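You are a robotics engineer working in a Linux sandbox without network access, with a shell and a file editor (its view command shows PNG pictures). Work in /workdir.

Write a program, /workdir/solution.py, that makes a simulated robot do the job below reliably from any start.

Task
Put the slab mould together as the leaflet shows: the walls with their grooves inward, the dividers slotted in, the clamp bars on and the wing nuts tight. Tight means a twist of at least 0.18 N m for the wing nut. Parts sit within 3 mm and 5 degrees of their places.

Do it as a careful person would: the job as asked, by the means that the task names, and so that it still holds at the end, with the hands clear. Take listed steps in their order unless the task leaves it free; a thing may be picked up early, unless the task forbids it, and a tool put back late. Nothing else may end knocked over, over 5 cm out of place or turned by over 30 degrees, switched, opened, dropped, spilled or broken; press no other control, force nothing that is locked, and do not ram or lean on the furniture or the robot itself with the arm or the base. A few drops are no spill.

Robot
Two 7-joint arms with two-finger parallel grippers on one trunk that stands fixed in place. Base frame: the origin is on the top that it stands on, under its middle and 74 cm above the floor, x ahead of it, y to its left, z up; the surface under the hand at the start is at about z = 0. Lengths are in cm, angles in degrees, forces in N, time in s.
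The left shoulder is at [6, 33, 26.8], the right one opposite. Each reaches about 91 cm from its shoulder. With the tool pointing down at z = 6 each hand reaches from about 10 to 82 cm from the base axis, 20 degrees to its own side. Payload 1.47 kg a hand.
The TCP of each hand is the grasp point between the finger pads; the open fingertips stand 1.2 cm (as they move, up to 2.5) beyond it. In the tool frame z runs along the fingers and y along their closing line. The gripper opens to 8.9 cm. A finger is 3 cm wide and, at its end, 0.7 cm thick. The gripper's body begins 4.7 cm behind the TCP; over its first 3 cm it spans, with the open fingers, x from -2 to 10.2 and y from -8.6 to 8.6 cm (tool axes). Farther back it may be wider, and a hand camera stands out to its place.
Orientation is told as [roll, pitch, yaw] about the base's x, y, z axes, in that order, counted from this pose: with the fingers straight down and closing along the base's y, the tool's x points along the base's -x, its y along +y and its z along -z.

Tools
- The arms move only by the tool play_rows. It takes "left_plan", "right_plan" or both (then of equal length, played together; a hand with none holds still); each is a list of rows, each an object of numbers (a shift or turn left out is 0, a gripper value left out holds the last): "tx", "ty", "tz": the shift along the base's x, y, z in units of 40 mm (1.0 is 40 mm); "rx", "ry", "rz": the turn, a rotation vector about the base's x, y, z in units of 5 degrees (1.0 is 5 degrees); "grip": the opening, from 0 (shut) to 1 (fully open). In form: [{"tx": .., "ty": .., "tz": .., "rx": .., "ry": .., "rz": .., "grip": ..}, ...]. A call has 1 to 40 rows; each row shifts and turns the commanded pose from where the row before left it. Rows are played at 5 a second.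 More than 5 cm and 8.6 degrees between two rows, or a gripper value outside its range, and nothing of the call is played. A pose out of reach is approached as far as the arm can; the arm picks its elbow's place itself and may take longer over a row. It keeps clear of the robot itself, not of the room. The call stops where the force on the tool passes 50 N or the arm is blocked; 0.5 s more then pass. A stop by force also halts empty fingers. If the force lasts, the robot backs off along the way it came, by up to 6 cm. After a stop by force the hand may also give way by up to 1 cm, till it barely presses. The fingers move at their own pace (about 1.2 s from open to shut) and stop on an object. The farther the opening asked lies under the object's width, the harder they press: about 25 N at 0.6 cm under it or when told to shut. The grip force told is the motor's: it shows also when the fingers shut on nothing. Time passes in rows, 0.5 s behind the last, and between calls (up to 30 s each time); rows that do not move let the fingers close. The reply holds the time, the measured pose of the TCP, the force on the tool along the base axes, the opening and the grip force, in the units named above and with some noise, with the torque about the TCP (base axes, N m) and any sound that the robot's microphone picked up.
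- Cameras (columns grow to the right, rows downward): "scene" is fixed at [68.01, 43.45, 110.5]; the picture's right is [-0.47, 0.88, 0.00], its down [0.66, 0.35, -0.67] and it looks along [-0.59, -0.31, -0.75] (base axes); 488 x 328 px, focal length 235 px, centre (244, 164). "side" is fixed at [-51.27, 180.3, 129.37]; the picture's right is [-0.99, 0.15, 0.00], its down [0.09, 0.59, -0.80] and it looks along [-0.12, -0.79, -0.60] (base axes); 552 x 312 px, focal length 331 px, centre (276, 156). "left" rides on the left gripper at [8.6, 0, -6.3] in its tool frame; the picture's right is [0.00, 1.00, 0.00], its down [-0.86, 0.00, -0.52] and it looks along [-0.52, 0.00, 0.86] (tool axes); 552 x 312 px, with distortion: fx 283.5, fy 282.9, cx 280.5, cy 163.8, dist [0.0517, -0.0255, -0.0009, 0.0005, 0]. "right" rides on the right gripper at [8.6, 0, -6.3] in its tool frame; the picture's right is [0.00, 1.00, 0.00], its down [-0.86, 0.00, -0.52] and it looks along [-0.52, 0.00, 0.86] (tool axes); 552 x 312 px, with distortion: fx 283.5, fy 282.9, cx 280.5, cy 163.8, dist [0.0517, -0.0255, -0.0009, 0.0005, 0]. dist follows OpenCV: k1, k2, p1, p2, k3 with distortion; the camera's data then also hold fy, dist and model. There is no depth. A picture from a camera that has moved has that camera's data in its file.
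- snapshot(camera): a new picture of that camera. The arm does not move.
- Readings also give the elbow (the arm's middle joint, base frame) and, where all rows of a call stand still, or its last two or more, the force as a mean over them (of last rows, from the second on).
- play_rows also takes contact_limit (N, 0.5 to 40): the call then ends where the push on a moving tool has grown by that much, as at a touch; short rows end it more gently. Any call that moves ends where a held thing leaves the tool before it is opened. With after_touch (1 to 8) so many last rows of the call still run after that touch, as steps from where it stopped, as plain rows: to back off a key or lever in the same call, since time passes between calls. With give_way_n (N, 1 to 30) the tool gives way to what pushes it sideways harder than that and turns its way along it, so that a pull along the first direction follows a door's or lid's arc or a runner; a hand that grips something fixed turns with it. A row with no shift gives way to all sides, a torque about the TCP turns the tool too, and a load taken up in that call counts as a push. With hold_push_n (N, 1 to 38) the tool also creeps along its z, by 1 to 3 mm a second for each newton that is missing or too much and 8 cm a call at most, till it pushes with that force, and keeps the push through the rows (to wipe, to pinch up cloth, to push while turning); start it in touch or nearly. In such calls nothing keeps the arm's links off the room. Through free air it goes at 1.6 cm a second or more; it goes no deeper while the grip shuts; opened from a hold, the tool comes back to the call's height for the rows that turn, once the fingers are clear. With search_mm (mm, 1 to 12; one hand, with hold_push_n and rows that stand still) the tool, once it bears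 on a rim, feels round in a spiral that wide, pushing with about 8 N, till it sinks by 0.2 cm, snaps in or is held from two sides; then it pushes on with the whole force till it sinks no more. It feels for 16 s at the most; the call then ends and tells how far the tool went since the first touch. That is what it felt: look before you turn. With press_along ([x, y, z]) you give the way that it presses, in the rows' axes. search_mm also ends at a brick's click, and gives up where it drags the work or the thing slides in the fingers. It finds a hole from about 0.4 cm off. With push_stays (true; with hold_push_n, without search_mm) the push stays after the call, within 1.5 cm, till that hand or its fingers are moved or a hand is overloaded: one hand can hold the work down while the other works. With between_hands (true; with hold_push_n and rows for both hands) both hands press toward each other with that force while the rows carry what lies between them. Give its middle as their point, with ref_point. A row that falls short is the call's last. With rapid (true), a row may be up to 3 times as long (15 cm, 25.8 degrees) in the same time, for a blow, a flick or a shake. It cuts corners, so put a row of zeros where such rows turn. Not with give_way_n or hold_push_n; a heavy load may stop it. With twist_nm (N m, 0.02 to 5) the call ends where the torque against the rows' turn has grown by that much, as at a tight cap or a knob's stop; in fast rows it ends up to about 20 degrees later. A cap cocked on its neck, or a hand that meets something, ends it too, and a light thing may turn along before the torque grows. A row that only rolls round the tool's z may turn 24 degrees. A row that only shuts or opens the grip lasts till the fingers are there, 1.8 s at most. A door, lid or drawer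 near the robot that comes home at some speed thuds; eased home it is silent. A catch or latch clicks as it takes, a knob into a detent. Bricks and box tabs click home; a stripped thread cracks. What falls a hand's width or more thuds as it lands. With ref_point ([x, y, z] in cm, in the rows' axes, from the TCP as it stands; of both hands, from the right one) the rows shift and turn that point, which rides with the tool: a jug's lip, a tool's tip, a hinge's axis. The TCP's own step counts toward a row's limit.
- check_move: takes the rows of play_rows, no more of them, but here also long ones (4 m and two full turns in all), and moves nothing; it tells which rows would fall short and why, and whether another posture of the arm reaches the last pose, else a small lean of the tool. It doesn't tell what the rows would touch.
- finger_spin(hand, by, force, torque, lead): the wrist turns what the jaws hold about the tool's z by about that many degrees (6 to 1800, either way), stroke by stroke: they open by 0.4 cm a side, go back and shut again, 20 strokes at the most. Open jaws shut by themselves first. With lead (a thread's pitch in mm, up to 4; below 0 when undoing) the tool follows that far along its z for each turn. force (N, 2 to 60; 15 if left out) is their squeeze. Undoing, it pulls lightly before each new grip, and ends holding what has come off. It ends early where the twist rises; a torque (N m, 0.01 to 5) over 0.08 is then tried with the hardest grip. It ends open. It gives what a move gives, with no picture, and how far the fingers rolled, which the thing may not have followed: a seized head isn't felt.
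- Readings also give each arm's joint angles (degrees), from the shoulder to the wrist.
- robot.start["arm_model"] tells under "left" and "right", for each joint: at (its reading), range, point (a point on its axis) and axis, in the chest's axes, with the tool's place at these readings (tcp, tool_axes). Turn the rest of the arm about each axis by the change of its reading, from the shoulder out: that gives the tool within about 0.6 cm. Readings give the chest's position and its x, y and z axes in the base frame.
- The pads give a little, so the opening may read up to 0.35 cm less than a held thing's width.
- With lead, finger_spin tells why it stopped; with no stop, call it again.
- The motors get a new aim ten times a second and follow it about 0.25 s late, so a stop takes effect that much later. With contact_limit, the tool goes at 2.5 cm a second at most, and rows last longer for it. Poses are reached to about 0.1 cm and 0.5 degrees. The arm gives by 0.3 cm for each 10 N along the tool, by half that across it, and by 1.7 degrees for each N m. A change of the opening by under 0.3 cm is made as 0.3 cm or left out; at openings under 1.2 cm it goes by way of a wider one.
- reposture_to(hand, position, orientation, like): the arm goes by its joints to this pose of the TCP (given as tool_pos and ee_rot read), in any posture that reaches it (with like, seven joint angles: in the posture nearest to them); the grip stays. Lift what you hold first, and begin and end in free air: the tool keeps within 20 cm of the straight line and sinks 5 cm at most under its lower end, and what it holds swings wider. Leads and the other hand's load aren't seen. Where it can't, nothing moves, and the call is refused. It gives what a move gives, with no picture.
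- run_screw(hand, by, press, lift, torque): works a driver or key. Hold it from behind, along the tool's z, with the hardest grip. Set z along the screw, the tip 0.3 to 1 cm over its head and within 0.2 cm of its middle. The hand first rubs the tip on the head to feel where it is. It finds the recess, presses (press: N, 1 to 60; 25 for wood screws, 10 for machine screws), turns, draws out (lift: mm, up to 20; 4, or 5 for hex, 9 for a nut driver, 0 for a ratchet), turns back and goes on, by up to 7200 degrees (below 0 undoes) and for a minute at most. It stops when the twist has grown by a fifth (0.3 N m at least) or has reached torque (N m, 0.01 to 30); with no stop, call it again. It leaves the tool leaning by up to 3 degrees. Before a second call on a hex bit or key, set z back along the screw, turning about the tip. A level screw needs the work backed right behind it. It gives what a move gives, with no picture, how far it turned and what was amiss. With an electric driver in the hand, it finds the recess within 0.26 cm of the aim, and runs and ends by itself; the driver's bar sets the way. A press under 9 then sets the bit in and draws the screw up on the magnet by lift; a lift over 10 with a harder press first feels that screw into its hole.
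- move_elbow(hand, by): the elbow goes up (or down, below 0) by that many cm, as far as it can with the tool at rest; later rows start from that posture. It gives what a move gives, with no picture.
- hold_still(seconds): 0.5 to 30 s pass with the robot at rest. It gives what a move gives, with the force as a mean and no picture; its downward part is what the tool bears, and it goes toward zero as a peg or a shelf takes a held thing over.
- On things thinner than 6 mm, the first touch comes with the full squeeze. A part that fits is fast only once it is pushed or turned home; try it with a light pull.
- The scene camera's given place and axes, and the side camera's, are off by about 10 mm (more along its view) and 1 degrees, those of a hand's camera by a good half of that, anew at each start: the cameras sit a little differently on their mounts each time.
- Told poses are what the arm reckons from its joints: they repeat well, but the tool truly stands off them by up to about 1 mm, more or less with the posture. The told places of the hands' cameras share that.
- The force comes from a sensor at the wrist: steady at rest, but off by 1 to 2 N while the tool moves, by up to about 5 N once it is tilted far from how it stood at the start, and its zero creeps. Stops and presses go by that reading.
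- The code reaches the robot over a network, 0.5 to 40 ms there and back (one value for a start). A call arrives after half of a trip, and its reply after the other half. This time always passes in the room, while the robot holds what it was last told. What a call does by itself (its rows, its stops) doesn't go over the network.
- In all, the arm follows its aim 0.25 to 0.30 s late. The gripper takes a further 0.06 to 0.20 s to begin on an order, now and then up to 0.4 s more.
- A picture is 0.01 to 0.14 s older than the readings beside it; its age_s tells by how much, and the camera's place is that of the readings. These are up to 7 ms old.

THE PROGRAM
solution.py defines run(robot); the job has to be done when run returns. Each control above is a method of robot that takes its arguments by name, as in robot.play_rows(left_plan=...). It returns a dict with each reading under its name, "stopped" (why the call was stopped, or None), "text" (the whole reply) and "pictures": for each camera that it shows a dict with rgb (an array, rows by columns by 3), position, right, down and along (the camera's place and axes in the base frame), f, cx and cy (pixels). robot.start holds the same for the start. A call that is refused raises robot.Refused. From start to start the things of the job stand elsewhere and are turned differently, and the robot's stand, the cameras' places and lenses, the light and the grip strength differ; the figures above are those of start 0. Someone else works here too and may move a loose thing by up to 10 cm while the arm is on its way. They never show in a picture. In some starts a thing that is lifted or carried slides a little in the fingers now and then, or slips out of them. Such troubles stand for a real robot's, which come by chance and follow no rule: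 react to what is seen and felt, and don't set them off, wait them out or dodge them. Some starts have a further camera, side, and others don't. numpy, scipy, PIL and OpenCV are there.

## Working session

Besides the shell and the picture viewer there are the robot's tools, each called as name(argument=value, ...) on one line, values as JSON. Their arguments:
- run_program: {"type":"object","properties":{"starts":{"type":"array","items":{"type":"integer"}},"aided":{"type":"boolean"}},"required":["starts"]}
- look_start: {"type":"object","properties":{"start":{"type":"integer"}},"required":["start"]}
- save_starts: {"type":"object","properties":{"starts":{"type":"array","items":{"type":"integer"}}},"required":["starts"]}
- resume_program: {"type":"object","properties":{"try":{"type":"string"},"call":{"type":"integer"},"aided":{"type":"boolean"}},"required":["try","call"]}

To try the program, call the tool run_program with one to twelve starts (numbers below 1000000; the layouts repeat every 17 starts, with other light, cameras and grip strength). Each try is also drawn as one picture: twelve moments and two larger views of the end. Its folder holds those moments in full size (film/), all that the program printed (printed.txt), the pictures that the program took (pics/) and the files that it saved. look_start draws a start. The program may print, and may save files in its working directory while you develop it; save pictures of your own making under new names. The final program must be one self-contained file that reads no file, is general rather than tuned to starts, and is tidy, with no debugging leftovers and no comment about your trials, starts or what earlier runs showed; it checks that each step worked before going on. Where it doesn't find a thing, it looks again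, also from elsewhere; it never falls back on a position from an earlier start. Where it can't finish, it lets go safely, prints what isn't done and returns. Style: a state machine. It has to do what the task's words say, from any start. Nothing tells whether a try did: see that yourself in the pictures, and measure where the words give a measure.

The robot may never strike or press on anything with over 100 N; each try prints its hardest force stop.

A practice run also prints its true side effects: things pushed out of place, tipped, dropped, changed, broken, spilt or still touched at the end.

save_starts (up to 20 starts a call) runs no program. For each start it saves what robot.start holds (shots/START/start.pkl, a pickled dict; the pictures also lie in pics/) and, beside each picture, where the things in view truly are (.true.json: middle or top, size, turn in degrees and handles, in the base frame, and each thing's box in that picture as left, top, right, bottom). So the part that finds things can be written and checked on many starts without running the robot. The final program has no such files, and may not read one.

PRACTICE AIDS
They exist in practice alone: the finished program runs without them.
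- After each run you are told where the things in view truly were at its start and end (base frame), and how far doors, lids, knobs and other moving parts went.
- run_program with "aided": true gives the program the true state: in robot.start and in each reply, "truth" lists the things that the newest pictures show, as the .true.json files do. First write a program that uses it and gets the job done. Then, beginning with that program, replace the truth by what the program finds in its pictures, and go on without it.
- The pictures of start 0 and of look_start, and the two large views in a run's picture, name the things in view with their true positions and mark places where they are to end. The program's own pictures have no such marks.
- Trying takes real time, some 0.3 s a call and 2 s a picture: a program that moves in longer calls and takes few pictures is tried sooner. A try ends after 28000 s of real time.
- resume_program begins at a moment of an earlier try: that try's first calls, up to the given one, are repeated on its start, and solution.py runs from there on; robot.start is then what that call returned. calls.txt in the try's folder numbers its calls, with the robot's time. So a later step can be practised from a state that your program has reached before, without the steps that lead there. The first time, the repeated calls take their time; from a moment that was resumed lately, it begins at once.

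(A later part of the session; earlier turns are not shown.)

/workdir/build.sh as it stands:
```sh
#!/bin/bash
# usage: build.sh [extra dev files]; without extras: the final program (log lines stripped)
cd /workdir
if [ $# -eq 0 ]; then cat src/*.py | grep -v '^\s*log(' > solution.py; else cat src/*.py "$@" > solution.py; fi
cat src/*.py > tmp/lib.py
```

run_program(starts=[109,92,126,143,160,177,115,132,149,166,183,98], aided=true)

```text
start 109: the program ran to its end; ended at 303 s after 135 calls; force stops 0; side effects: none; picture: runs/046_start109/film.png
truly, at the start (base frame, cm): slab mould base middle [30.1, -33.4, 4.7], turned -90.0 degrees; long wall middle [35.9, -10.0, 3.3], turned -180.0 degrees; short wall middle [35.9, 0.0, 3.3], turned -180.0 degrees; one-slot divider middle [34.9, -54.7, 3.0], turned 179.0 degrees; clamp bar middle [31.8, -63.2, 1.4], turned 179.0 degrees; long wall middle [35.9, -15.0, 3.3], turned -180.0 degrees; short wall middle [35.9, -5.0, 3.3], turned -180.0 degrees; one-slot divider middle [34.9, -58.4, 3.0], turned 179.0 degrees; clamp bar middle [38.4, -70.0, 1.5], turned 12.0 degrees; two-slot divider middle [35.0, -51.0, 3.0], turned 179.0 degrees; wing nut middle [41.4, 3.7, 0.9], turned -180.0 degrees; pink cake slice middle [23.4, -78.6, 3.1], turned 90.0 degrees; parts holder middle [32.9, -7.5, 1.0], turned -90.0 degrees; green cake slice middle [23.4, -88.4, 3.1], turned -90.0 degrees; green cake slice middle [33.1, -78.6, 3.1], turned 90.0 degrees; leaflet middle [59.6, -30.5, 13.3], turned -91.0 degrees
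truly, at the end (base frame, cm): slab mould base middle [33.9, -33.5, 4.7], turned -89.0 degrees; long wall middle [35.9, -10.0, 3.3], turned -180.0 degrees; short wall middle [35.9, 0.0, 3.3], turned -180.0 degrees; one-slot divider middle [34.9, -54.7, 3.0], turned 179.0 degrees; clamp bar middle [31.8, -63.2, 1.4], turned 179.0 degrees; long wall middle [35.9, -15.0, 3.3], turned -180.0 degrees; short wall middle [35.9, -5.0, 3.3], turned -180.0 degrees; one-slot divider middle [34.9, -58.4, 3.0], turned 179.0 degrees; clamp bar middle [38.4, -70.0, 1.5], turned 12.0 degrees; two-slot divider middle [35.0, -51.0, 3.0], turned 179.0 degrees; wing nut middle [9.3, 1.8, 0.6], turned -44.0 degrees; wing nut middle [41.4, 3.7, 0.9], turned -180.0 degrees; leaflet middle [59.6, -30.5, 13.3], turned -91.0 degrees; parts holder middle [32.9, -7.5, 1.0], turned -90.0 degrees; parts holder middle [31.9, -59.9, 1.0], turned -91.0 degrees

start 92: the program ran to its end; ended at 313 s after 132 calls; force stops 0; side effects: none; picture: runs/046_start92/film.png
truly, at the start (base frame, cm): slab mould base middle [30.1, -33.4, 4.7], turned -90.0 degrees; long wall middle [35.9, -10.0, 3.3], turned -180.0 degrees; short wall middle [35.9, 0.0, 3.3], turned -180.0 degrees; one-slot divider middle [34.9, -54.7, 3.0], turned 179.0 degrees; clamp bar middle [31.8, -63.2, 1.4], turned 179.0 degrees; long wall middle [35.9, -15.0, 3.3], turned -180.0 degrees; short wall middle [35.9, -5.0, 3.3], turned -180.0 degrees; one-slot divider middle [34.9, -58.4, 3.0], turned 179.0 degrees; clamp bar middle [38.4, -70.0, 1.5], turned 12.0 degrees; two-slot divider middle [35.0, -51.0, 3.0], turned 179.0 degrees; wing nut middle [41.4, 3.7, 0.9], turned -180.0 degrees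; pink cake slice middle [23.4, -78.6, 3.1], turned 90.0 degrees; green cake slice middle [23.4, -88.4, 3.1], turned -90.0 degrees; parts holder middle [32.9, -7.5, 1.0], turned -90.0 degrees; green cake slice middle [33.1, -78.6, 3.1], turned 90.0 degrees; cake parts tray middle [32.9, -83.5, 0.6], turned -90.0 degrees
truly, at the end (base frame, cm): slab mould base middle [33.8, -33.5, 4.7], turned -89.0 degrees; long wall middle [35.9, -10.0, 3.3], turned -180.0 degrees; short wall middle [35.9, 0.0, 3.3], turned -180.0 degrees; one-slot divider middle [34.9, -54.7, 3.0], turned 179.0 degrees; clamp bar middle [31.8, -63.2, 1.4], turned 179.0 degrees; long wall middle [35.9, -15.0, 3.3], turned -180.0 degrees; short wall middle [35.9, -5.0, 3.3], turned -180.0 degrees; one-slot divider middle [34.9, -58.4, 3.0], turned 179.0 degrees; clamp bar middle [38.4, -70.0, 1.5], turned 12.0 degrees; two-slot divider middle [35.0, -51.0, 3.0], turned 179.0 degrees; wing nut middle [9.3, 1.8, 0.6], turned -44.0 degrees; wing nut middle [41.4, 3.7, 0.9], turned -180.0 degrees; leaflet middle [59.6, -30.5, 13.3], turned -91.0 degrees; parts holder middle [32.9, -7.5, 1.0], turned -90.0 degrees; parts holder middle [31.9, -59.9, 1.0], turned -91.0 degrees

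start 126: the program ran to its end; ended at 289 s after 126 calls; force stops 0; side effects: none; picture: runs/046_start126/film.png
truly, at the start (base frame, cm): slab mould base middle [30.1, -33.4, 4.7], turned -90.0 degrees; long wall middle [35.9, -10.0, 3.3], turned 180.0 degrees; short wall middle [35.9, 0.0, 3.3], turned 180.0 degrees; one-slot divider middle [34.9, -54.7, 3.0], turned 179.0 degrees; clamp bar middle [31.8, -63.2, 1.4], turned 179.0 degrees; long wall middle [35.9, -15.0, 3.3], turned 180.0 degrees; short wall middle [35.9, -5.0, 3.3], turned 180.0 degrees; one-slot divider middle [34.9, -58.4, 3.0], turned 179.0 degrees; clamp bar middle [38.4, -70.0, 1.5], turned 12.0 degrees; two-slot divider middle [35.0, -51.0, 3.0], turned 179.0 degrees; wing nut middle [41.4, 3.7, 0.9], turned -180.0 degrees; parts holder middle [32.9, -7.5, 1.0], turned -90.0 degrees; pink cake slice middle [23.4, -78.6, 3.1], turned 90.0 degrees; green cake slice middle [23.4, -88.4, 3.1], turned -90.0 degrees; green cake slice middle [33.1, -78.6, 3.1], turned 90.0 degrees; leaflet middle [59.6, -30.5, 13.3], turned -91.0 degrees
truly, at the end (base frame, cm): slab mould base middle [33.5, -33.4, 4.7], turned -89.0 degrees; long wall middle [35.9, -10.0, 3.3], turned 180.0 degrees; short wall middle [35.9, 0.0, 3.3], turned 180.0 degrees; one-slot divider middle [34.9, -54.7, 3.0], turned 179.0 degrees; clamp bar middle [31.8, -63.2, 1.4], turned 179.0 degrees; long wall middle [35.9, -15.0, 3.3], turned 180.0 degrees; short wall middle [35.9, -5.0, 3.3], turned 180.0 degrees; one-slot divider middle [34.9, -58.4, 3.0], turned 179.0 degrees; clamp bar middle [38.4, -70.0, 1.5], turned 12.0 degrees; two-slot divider middle [35.0, -51.0, 3.0], turned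 179.0 degrees; wing nut middle [41.4, 3.7, 0.9], turned -180.0 degrees; leaflet middle [59.6, -30.5, 13.3], turned -91.0 degrees; parts holder middle [32.9, -7.5, 1.0], turned -90.0 degrees; parts holder middle [31.8, -60.0, 1.0], turned -91.0 degrees

start 143: the program ran to its end; ended at 297 s after 131 calls; force stops 0; side effects: none; picture: runs/046_start143/film.png
truly, at the start (base frame, cm): slab mould base middle [30.1, -33.4, 4.7], turned -90.0 degrees; long wall middle [35.9, -10.0, 3.3], turned -180.0 degrees; short wall middle [35.9, 0.0, 3.3], turned -180.0 degrees; one-slot divider middle [34.9, -54.7, 3.0], turned 179.0 degrees; clamp bar middle [31.8, -63.2, 1.4], turned 179.0 degrees; long wall middle [35.9, -15.0, 3.3], turned -180.0 degrees; short wall middle [35.9, -5.0, 3.3], turned -180.0 degrees; one-slot divider middle [34.9, -58.4, 3.0], turned 179.0 degrees; clamp bar middle [38.4, -70.0, 1.5], turned 12.0 degrees; two-slot divider middle [35.0, -51.0, 3.0], turned 179.0 degrees; wing nut middle [41.4, 3.7, 0.9], turned -180.0 degrees; pink cake slice middle [23.4, -78.6, 3.1], turned 90.0 degrees; parts holder middle [32.9, -7.5, 1.0], turned -90.0 degrees; green cake slice middle [23.4, -88.4, 3.1], turned -90.0 degrees; green cake slice middle [33.1, -78.6, 3.1], turned 90.0 degrees; leaflet middle [59.6, -30.5, 13.3], turned -91.0 degrees
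truly, at the end (base frame, cm): slab mould base middle [33.9, -33.4, 4.7], turned -90.0 degrees; long wall middle [35.9, -10.0, 3.3], turned -180.0 degrees; short wall middle [35.9, 0.0, 3.3], turned -180.0 degrees; one-slot divider middle [34.9, -54.7, 3.0], turned 179.0 degrees; clamp bar middle [31.8, -63.2, 1.4], turned 179.0 degrees; long wall middle [35.9, -15.0, 3.3], turned -180.0 degrees; short wall middle [35.9, -5.0, 3.3], turned -180.0 degrees; one-slot divider middle [34.9, -58.4, 3.0], turned 179.0 degrees; clamp bar middle [38.4, -70.0, 1.5], turned 12.0 degrees; two-slot divider middle [35.0, -51.0, 3.0], turned 179.0 degrees; wing nut middle [9.3, 1.8, 0.6], turned -44.0 degrees; wing nut middle [41.4, 3.7, 0.9], turned -180.0 degrees; leaflet middle [59.6, -30.5, 13.3], turned -91.0 degrees; parts holder middle [32.9, -7.5, 1.0], turned -90.0 degrees; parts holder middle [31.9, -59.9, 1.0], turned -91.0 degrees; soap blackberry middle [42.4, -76.0, 1.4], turned -90.0 degrees

start 160: the program ran to its end; ended at 309 s after 131 calls; force stops 0; side effects: none; picture: runs/046_start160/film.png
truly, at the start (base frame, cm): slab mould base middle [30.1, -33.4, 4.7], turned -90.0 degrees; long wall middle [35.9, -10.0, 3.3], turned -180.0 degrees; short wall middle [35.9, 0.0, 3.3], turned -180.0 degrees; one-slot divider middle [34.9, -54.7, 3.0], turned 179.0 degrees; clamp bar middle [31.8, -63.2, 1.4], turned 179.0 degrees; long wall middle [35.9, -15.0, 3.3], turned -180.0 degrees; short wall middle [35.9, -5.0, 3.3], turned -180.0 degrees; one-slot divider middle [34.9, -58.4, 3.0], turned 179.0 degrees; clamp bar middle [38.4, -70.0, 1.5], turned 12.0 degrees; two-slot divider middle [35.0, -51.0, 3.0], turned 179.0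 degrees; wing nut middle [41.4, 3.7, 0.9], turned -180.0 degrees; pink cake slice middle [23.4, -78.6, 3.1], turned 90.0 degrees; green cake slice middle [23.4, -88.4, 3.1], turned -90.0 degrees; parts holder middle [32.9, -7.5, 1.0], turned -90.0 degrees; green cake slice middle [33.1, -78.6, 3.1], turned 90.0 degrees; cake parts tray middle [32.9, -83.5, 0.6], turned -90.0 degrees
truly, at the end (base frame, cm): slab mould base middle [33.8, -33.4, 4.7], turned -90.0 degrees; long wall middle [35.9, -10.0, 3.3], turned -180.0 degrees; short wall middle [35.9, 0.0, 3.3], turned -180.0 degrees; one-slot divider middle [34.9, -54.7, 3.0], turned 179.0 degrees; clamp bar middle [31.8, -63.2, 1.4], turned 179.0 degrees; long wall middle [35.9, -15.0, 3.3], turned -180.0 degrees; short wall middle [35.9, -5.0, 3.3], turned -180.0 degrees; one-slot divider middle [34.9, -58.4, 3.0], turned 179.0 degrees; clamp bar middle [38.4, -70.0, 1.5], turned 12.0 degrees; two-slot divider middle [35.0, -51.0, 3.0], turned 179.0 degrees; wing nut middle [9.3, 1.8, 0.6], turned -44.0 degrees; wing nut middle [41.4, 3.7, 0.9], turned -180.0 degrees; leaflet middle [59.6, -30.5, 13.3], turned -91.0 degrees; parts holder middle [32.9, -7.5, 1.0], turned -90.0 degrees; parts holder middle [31.9, -59.9, 1.0], turned -91.0 degrees

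start 177: the program ran to its end; ended at 308 s after 127 calls; force stops 0; side effects: none; picture: runs/046_start177/film.png
truly, at the start (base frame, cm): slab mould base middle [30.1, -33.4, 4.7], turned -90.0 degrees; long wall middle [35.9, -10.0, 3.3], turned -180.0 degrees; short wall middle [35.9, 0.0, 3.3], turned -180.0 degrees; one-slot divider middle [34.9, -54.7, 3.0], turned 179.0 degrees; clamp bar middle [31.8, -63.2, 1.4], turned 179.0 degrees; long wall middle [35.9, -15.0, 3.3], turned -180.0 degrees; short wall middle [35.9, -5.0, 3.3], turned -180.0 degrees; one-slot divider middle [34.9, -58.4, 3.0], turned 179.0 degrees; clamp bar middle [38.4, -70.0, 1.5], turned 12.0 degrees; two-slot divider middle [35.0, -51.0, 3.0], turned 179.0 degrees; wing nut middle [41.4, 3.7, 0.9], turned -180.0 degrees; parts holder middle [32.9, -7.5, 1.0], turned -90.0 degrees; parts holder middle [31.9, -59.9, 1.0], turned -91.0 degrees; green cake slice middle [33.1, -78.6, 3.1], turned 90.0 degrees; soap blackberry middle [42.4, -76.0, 1.4], turned -90.0 degrees; leaflet middle [59.6, -30.5, 13.3], turned -91.0 degrees
truly, at the end (base frame, cm): slab mould base middle [34.0, -33.3, 4.7], turned -90.0 degrees; long wall middle [35.9, -10.0, 3.3], turned -180.0 degrees; short wall middle [35.9, 0.0, 3.3], turned -180.0 degrees; one-slot divider middle [34.9, -54.7, 3.0], turned 179.0 degrees; clamp bar middle [31.8, -63.2, 1.4], turned 179.0 degrees; long wall middle [35.9, -15.0, 3.3], turned -180.0 degrees; short wall middle [35.9, -5.0, 3.3], turned -180.0 degrees; one-slot divider middle [34.9, -58.4, 3.0], turned 179.0 degrees; clamp bar middle [38.4, -70.0, 1.5], turned 12.0 degrees; two-slot divider middle [35.0, -51.0, 3.0], turned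 179.0 degrees; wing nut middle [9.3, 1.8, 0.6], turned -44.0 degrees; wing nut middle [41.4, 3.7, 0.9], turned -180.0 degrees; leaflet middle [59.6, -30.5, 13.3], turned -91.0 degrees; parts holder middle [32.9, -7.5, 1.0], turned -90.0 degrees; parts holder middle [31.9, -59.9, 1.0], turned -91.0 degrees

start 115: the program ran to its end; ended at 286 s after 129 calls; force stops 0; side effects: none; picture: runs/046_start115/film.png
truly, at the start (base frame, cm): slab mould base middle [30.0, 27.9, 4.7], turned -91.0 degrees; long wall middle [35.9, 50.0, 3.3], turned -180.0 degrees; short wall middle [35.9, 60.0, 3.3], turned -180.0 degrees; one-slot divider middle [35.9, 6.1, 3.0], turned -180.0 degrees; clamp bar middle [32.9, -2.4, 1.4], turned -180.0 degrees; long wall middle [35.9, 45.0, 3.3], turned -180.0 degrees; short wall middle [35.9, 55.0, 3.3], turned -180.0 degrees; one-slot divider middle [35.9, 2.4, 3.0], turned -180.0 degrees; clamp bar middle [26.5, -10.7, 1.6], turned -167.0 degrees; two-slot divider middle [35.9, 9.8, 3.0], turned -180.0 degrees; wing nut middle [19.2, 66.6, 0.6], turned 4.0 degrees; wing nut middle [20.7, 44.2, 1.4], turned 32.0 degrees; wing nut middle [22.9, 60.9, 1.4], turned -6.0 degrees; wing nut middle [2.6, 45.0, 0.6], turned -163.0 degrees; parts holder middle [32.9, 0.8, 1.0], turned -90.0 degrees; soap blackberry middle [42.4, -16.0, 1.4], turned -90.0 degrees
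truly, at the end (base frame, cm): slab mould base middle [33.5, 27.8, 4.7], turned -90.0 degrees; long wall middle [35.9, 50.0, 3.3], turned -180.0 degrees; short wall middle [35.9, 60.0, 3.3], turned -180.0 degrees; one-slot divider middle [35.9, 6.1, 3.0], turned -180.0 degrees; clamp bar middle [32.9, -2.4, 1.4], turned -180.0 degrees; long wall middle [35.9, 45.0, 3.3], turned -180.0 degrees; short wall middle [35.9, 55.0, 3.3], turned -180.0 degrees; one-slot divider middle [35.9, 2.4, 3.0], turned -180.0 degrees; clamp bar middle [26.5, -10.7, 1.6], turned -167.0 degrees; wing nut middle [20.7, 44.2, 1.4], turned 32.0 degrees; leaflet middle [58.6, 30.3, 13.3], turned -91.0 degrees; parts holder middle [32.9, 52.5, 1.0], turned -90.0 degrees; parts holder middle [32.9, 0.8, 1.0], turned -90.0 degrees; cake stand middle [29.4, -47.0, 2.6], turned -90.0 degrees

start 132: the program ran to its end; ended at 290 s after 132 calls; force stops 0; side effects: none; picture: runs/046_start132/film.png
truly, at the start (base frame, cm): slab mould base middle [30.0, 27.8, 4.7], turned -91.0 degrees; long wall middle [35.9, 50.0, 3.3], turned 180.0 degrees; short wall middle [35.9, 60.0, 3.3], turned 180.0 degrees; one-slot divider middle [35.9, 6.1, 3.0], turned -180.0 degrees; clamp bar middle [32.9, -2.4, 1.4], turned -180.0 degrees; long wall middle [35.9, 45.0, 3.3], turned 180.0 degrees; short wall middle [35.9, 55.0, 3.3], turned 180.0 degrees; one-slot divider middle [35.9, 2.4, 3.0], turned -180.0 degrees; clamp bar middle [26.5, -10.7, 1.6], turned -167.0 degrees; two-slot divider middle [35.9, 9.8, 3.0], turned -180.0 degrees; wing nut middle [19.3, 66.6, 0.6], turned 4.0 degrees; wing nut middle [20.7, 44.2, 1.4], turned 32.0 degrees; wing nut middle [22.9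, 60.9, 1.4], turned -6.0 degrees; wing nut middle [2.7, 45.0, 0.6], turned -163.0 degrees; parts holder middle [32.9, 0.8, 1.0], turned -90.0 degrees; soap blackberry middle [42.4, -16.0, 1.4], turned -90.0 degrees
truly, at the end (base frame, cm): slab mould base middle [33.4, 27.9, 4.7], turned -91.0 degrees; long wall middle [35.9, 50.0, 3.3], turned 180.0 degrees; short wall middle [35.9, 60.0, 3.3], turned 180.0 degrees; one-slot divider middle [35.9, 6.1, 3.0], turned -180.0 degrees; clamp bar middle [32.9, -2.4, 1.4], turned -180.0 degrees; long wall middle [35.9, 45.0, 3.3], turned 180.0 degrees; short wall middle [35.9, 55.0, 3.3], turned 180.0 degrees; one-slot divider middle [35.9, 2.4, 3.0], turned -180.0 degrees; clamp bar middle [26.5, -10.7, 1.6], turned -167.0 degrees; two-slot divider middle [35.9, 9.8, 3.0], turned -180.0 degrees; leaflet middle [58.6, 30.3, 13.3], turned -91.0 degrees; parts holder middle [32.9, 52.5, 1.0], turned -90.0 degrees; parts holder middle [32.9, 0.8, 1.0], turned -90.0 degrees; cake stand middle [29.4, -47.0, 2.6], turned -90.0 degrees; soap blackberry middle [42.4, -16.0, 1.4], turned -90.0 degrees

start 149: the program ran to its end; ended at 285 s after 129 calls; force stops 0; side effects: none; picture: runs/046_start149/film.png
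truly, at the start (base frame, cm): slab mould base middle [30.0, 27.8, 4.7], turned -91.0 degrees; long wall middle [35.9, 50.0, 3.3], turned 180.0 degrees; short wall middle [35.9, 60.0, 3.3], turned 180.0 degrees; one-slot divider middle [35.9, 6.1, 3.0], turned -180.0 degrees; clamp bar middle [32.9, -2.4, 1.4], turned -180.0 degrees; long wall middle [35.9, 45.0, 3.3], turned 180.0 degrees; short wall middle [35.9, 55.0, 3.3], turned 180.0 degrees; one-slot divider middle [35.9, 2.4, 3.0], turned -180.0 degrees; clamp bar middle [26.5, -10.7, 1.6], turned -167.0 degrees; two-slot divider middle [35.9, 9.8, 3.0], turned -180.0 degrees; wing nut middle [19.3, 66.6, 0.6], turned 4.0 degrees; wing nut middle [20.7, 44.2, 1.4], turned 32.0 degrees; wing nut middle [22.9, 60.9, 1.4], turned -6.0 degrees; wing nut middle [2.7, 45.0, 0.6], turned -163.0 degrees; parts holder middle [32.9, 0.8, 1.0], turned -90.0 degrees; soap blackberry middle [42.4, -16.0, 1.4], turned -90.0 degrees
truly, at the end (base frame, cm): slab mould base middle [33.5, 27.9, 4.7], turned -91.0 degrees; long wall middle [35.9, 50.0, 3.3], turned 180.0 degrees; short wall middle [35.9, 60.0, 3.3], turned 180.0 degrees; one-slot divider middle [35.9, 6.1, 3.0], turned -180.0 degrees; clamp bar middle [32.9, -2.4, 1.4], turned -180.0 degrees; long wall middle [35.9, 45.0, 3.3], turned 180.0 degrees; short wall middle [35.9, 55.0, 3.3], turned 180.0 degrees; one-slot divider middle [35.9, 2.4, 3.0], turned -180.0 degrees; clamp bar middle [26.5, -10.7, 1.6], turned -167.0 degrees; two-slot divider middle [35.9, 9.8, 3.0], turned -180.0 degrees; leaflet middle [58.6, 30.3, 13.3], turned -91.0 degrees; parts holder middle [32.9, 52.5, 1.0], turned -90.0 degrees; parts holder middle [32.9, 0.8, 1.0],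 turned -90.0 degrees; cake stand middle [29.4, -47.0, 2.6], turned -90.0 degrees; soap blackberry middle [42.4, -16.0, 1.4], turned -90.0 degrees

start 166: the program ran to its end; ended at 288 s after 130 calls; force stops 0; side effects: none; picture: runs/046_start166/film.png
truly, at the start (base frame, cm): slab mould base middle [30.0, 27.8, 4.7], turned -91.0 degrees; long wall middle [35.9, 50.0, 3.3], turned 180.0 degrees; short wall middle [35.9, 60.0, 3.3], turned 180.0 degrees; one-slot divider middle [35.9, 6.1, 3.0], turned -180.0 degrees; clamp bar middle [32.9, -2.4, 1.4], turned -180.0 degrees; long wall middle [35.9, 45.0, 3.3], turned 180.0 degrees; short wall middle [35.9, 55.0, 3.3], turned 180.0 degrees; one-slot divider middle [35.9, 2.4, 3.0], turned -180.0 degrees; clamp bar middle [26.5, -10.7, 1.6], turned -167.0 degrees; two-slot divider middle [35.9, 9.8, 3.0], turned -180.0 degrees; wing nut middle [19.3, 66.6, 0.6], turned 4.0 degrees; wing nut middle [20.7, 44.2, 1.4], turned 32.0 degrees; wing nut middle [22.9, 60.9, 1.4], turned -6.0 degrees; wing nut middle [2.7, 45.0, 0.6], turned -163.0 degrees; parts holder middle [32.9, 0.8, 1.0], turned -90.0 degrees; soap blackberry middle [42.4, -16.0, 1.4], turned -90.0 degrees
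truly, at the end (base frame, cm): slab mould base middle [33.6, 27.9, 4.7], turned -91.0 degrees; long wall middle [35.9, 50.0, 3.3], turned 180.0 degrees; short wall middle [35.9, 60.0, 3.3], turned 180.0 degrees; one-slot divider middle [35.9, 6.1, 3.0], turned -180.0 degrees; clamp bar middle [32.9, -2.4, 1.4], turned -180.0 degrees; long wall middle [35.9, 45.0, 3.3], turned 180.0 degrees; short wall middle [35.9, 55.0, 3.3], turned 180.0 degrees; one-slot divider middle [35.9, 2.4, 3.0], turned -180.0 degrees; clamp bar middle [26.5, -10.7, 1.6], turned -167.0 degrees; two-slot divider middle [35.9, 9.8, 3.0], turned -180.0 degrees; leaflet middle [58.6, 30.3, 13.3], turned -91.0 degrees; parts holder middle [32.9, 52.5, 1.0], turned -90.0 degrees; parts holder middle [32.9, 0.8, 1.0], turned -90.0 degrees; cake stand middle [29.4, -47.0, 2.6], turned -90.0 degrees

start 183: the program ran to its end; ended at 286 s after 128 calls; force stops 0; side effects: none; picture: runs/046_start183/film.png
truly, at the start (base frame, cm): slab mould base middle [30.0, 27.8, 4.7], turned -91.0 degrees; long wall middle [35.9, 50.0, 3.3], turned 180.0 degrees; short wall middle [35.9, 60.0, 3.3], turned 180.0 degrees; one-slot divider middle [35.9, 6.1, 3.0], turned -180.0 degrees; clamp bar middle [32.9, -2.4, 1.4], turned -180.0 degrees; long wall middle [35.9, 45.0, 3.3], turned 180.0 degrees; short wall middle [35.9, 55.0, 3.3], turned 180.0 degrees; one-slot divider middle [35.9, 2.4, 3.0], turned -180.0 degrees; clamp bar middle [26.5, -10.7, 1.6], turned -167.0 degrees; two-slot divider middle [35.9, 9.8, 3.0], turned -180.0 degrees; wing nut middle [19.3, 66.6, 0.6], turned 4.0 degrees; wing nut middle [20.7, 44.2, 1.4], turned 32.0 degrees; wing nut middle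 [22.9, 60.9, 1.4], turned -6.0 degrees; wing nut middle [2.7, 45.0, 0.6], turned -163.0 degrees; parts holder middle [32.9, 0.8, 1.0], turned -90.0 degrees; leaflet middle [58.6, 30.3, 13.3], turned -91.0 degrees
truly, at the end (base frame, cm): slab mould base middle [33.5, 27.9, 4.7], turned -91.0 degrees; long wall middle [35.9, 50.0, 3.3], turned 180.0 degrees; short wall middle [35.9, 60.0, 3.3], turned 180.0 degrees; one-slot divider middle [35.9, 6.1, 3.0], turned -180.0 degrees; clamp bar middle [32.9, -2.4, 1.4], turned -180.0 degrees; long wall middle [35.9, 45.0, 3.3], turned 180.0 degrees; short wall middle [35.9, 55.0, 3.3], turned 180.0 degrees; one-slot divider middle [35.9, 2.4, 3.0], turned -180.0 degrees; clamp bar middle [26.5, -10.7, 1.6], turned -167.0 degrees; two-slot divider middle [35.9, 9.8, 3.0], turned -180.0 degrees; leaflet middle [58.6, 30.3, 13.3], turned -91.0 degrees; parts holder middle [32.9, 52.5, 1.0], turned -90.0 degrees; parts holder middle [32.9, 0.8, 1.0], turned -90.0 degrees; cake stand middle [29.4, -47.0, 2.6], turned -90.0 degrees

start 98: the program ran to its end; ended at 291 s after 130 calls; force stops 0; side effects: none; picture: runs/046_start98/film.png
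truly, at the start (base frame, cm): slab mould base middle [30.0, 27.8, 4.7], turned -91.0 degrees; long wall middle [35.9, 50.0, 3.3], turned 180.0 degrees; short wall middle [35.9, 60.0, 3.3], turned 180.0 degrees; one-slot divider middle [35.9, 6.1, 3.0], turned -180.0 degrees; clamp bar middle [32.9, -2.4, 1.4], turned -180.0 degrees; long wall middle [35.9, 45.0, 3.3], turned 180.0 degrees; short wall middle [35.9, 55.0, 3.3], turned 180.0 degrees; one-slot divider middle [35.9, 2.4, 3.0], turned -180.0 degrees; clamp bar middle [26.5, -10.7, 1.6], turned -167.0 degrees; two-slot divider middle [35.9, 9.8, 3.0], turned -180.0 degrees; wing nut middle [19.3, 66.6, 0.6], turned 4.0 degrees; wing nut middle [20.7, 44.2, 1.4], turned 32.0 degrees; wing nut middle [22.9, 60.9, 1.4], turned -6.0 degrees; wing nut middle [2.7, 45.0, 0.6], turned -163.0 degrees; parts holder middle [32.9, 0.8, 1.0], turned -90.0 degrees; soap blackberry middle [42.4, -16.0, 1.4], turned -90.0 degrees
truly, at the end (base frame, cm): slab mould base middle [33.6, 27.8, 4.7], turned -91.0 degrees; long wall middle [35.9, 50.0, 3.3], turned 180.0 degrees; short wall middle [35.9, 60.0, 3.3], turned 180.0 degrees; clamp bar middle [32.9, -2.4, 1.4], turned -180.0 degrees; long wall middle [35.9, 45.0, 3.3], turned 180.0 degrees; short wall middle [35.9, 55.0, 3.3], turned 180.0 degrees; one-slot divider middle [35.9, 2.4, 3.0], turned -180.0 degrees; clamp bar middle [26.5, -10.7, 1.6], turned -167.0 degrees; wing nut middle [20.7, 44.2, 1.4], turned 32.0 degrees; leaflet middle [58.6, 30.3, 13.3], turned -91.0 degrees; parts holder middle [32.9, 52.5, 1.0], turned -90.0 degrees; parts holder middle [32.9, 0.8, 1.0], turned -90.0 degrees; cake stand middle [29.4, -47.0, 2.6], turned -90.0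 degrees
```

```bash
cd /workdir; grep -E "FORCESTOP|  slid |TROUBLE" runs/046_start*/out.txt | cut -c1-200; ./build.sh; python unused.py; awk 'length>120' solution.py; wc -l solution.py; cp solution.py tmp/final_b.py; grep -nE "log\(|pickle|open\(|start [0-9]|truth" solution.py; python -m pyflakes solution.py 2>&1 | head
```

```text
runs/046_start109/out.txt:  slid [ 3.75 -0.03 -0.13] 0.79 (array([-4.5,  0.9,  0. ]), array([-0.05,  0.1 , -0.04]))
runs/046_start115/out.txt:  slid [ 3.48  0.08 -0.21] 0.8 (array([-7. ,  1. ,  1.5]), array([-0.18,  0.16, -0.05]))
runs/046_start126/out.txt:  slid [ 3.39  0.   -0.24] 0.8 (array([-5.8,  0.2, -0.1]), array([0.  , 0.17, 0.03]))
runs/046_start132/out.txt:  slid [ 3.51  0.03 -0.25] 0.82 (array([-7. , -0.7,  1.1]), array([-0.1 ,  0.16, -0.04]))
runs/046_start143/out.txt:  slid [ 3.72 -0.04 -0.12] 0.8 (array([-6.7,  0.1, -0.3]), array([-0.03,  0.04,  0.05]))
runs/046_start149/out.txt:  slid [ 3.55  0.09 -0.2 ] 0.8 (array([-6.4, -0.2,  0.1]), array([0.2 , 0.06, 0.05]))
runs/046_start160/out.txt:  slid [ 3.66  0.   -0.16] 0.8 (array([-6.7,  0. ,  0.4]), array([0.15, 0.04, 0.  ]))
runs/046_start166/out.txt:  slid [ 3.63  0.07 -0.22] 0.79 (array([-7.1,  1.3,  2.8]), array([-0.2 ,  0.24, -0.01]))
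runs/046_start177/out.txt:  slid [ 3.82  0.02 -0.15] 0.8 (array([-5.4,  0.3,  0. ]), array([0.14, 0.05, 0.05]))
runs/046_start183/out.txt:  slid [ 3.55  0.07 -0.19] 0.81 (array([-7.5,  0.8,  1.2]), array([-0.09,  0.11,  0.01]))
runs/046_start92/out.txt:  slid [ 3.7  -0.03 -0.16] 0.8 (array([-5.9,  0.4,  0.3]), array([-0.18,  0.12, -0.01]))
runs/046_start98/out.txt:  slid [ 3.68 -0.08 -0.14] 0.8 (array([-6.3, -0.1, -0.1]), array([-0.08,  0.01, -0.02]))
2835 solution.py
924:    return np.clip(low / (high + 5), 0.55, 0.85) + 0.1 * np.log(low + 20)
928:    return lambda colours: np.log(np.maximum(colours @ tint.astype(np.float32), 0) + 25)
python3.13: No module named pyflakes
```

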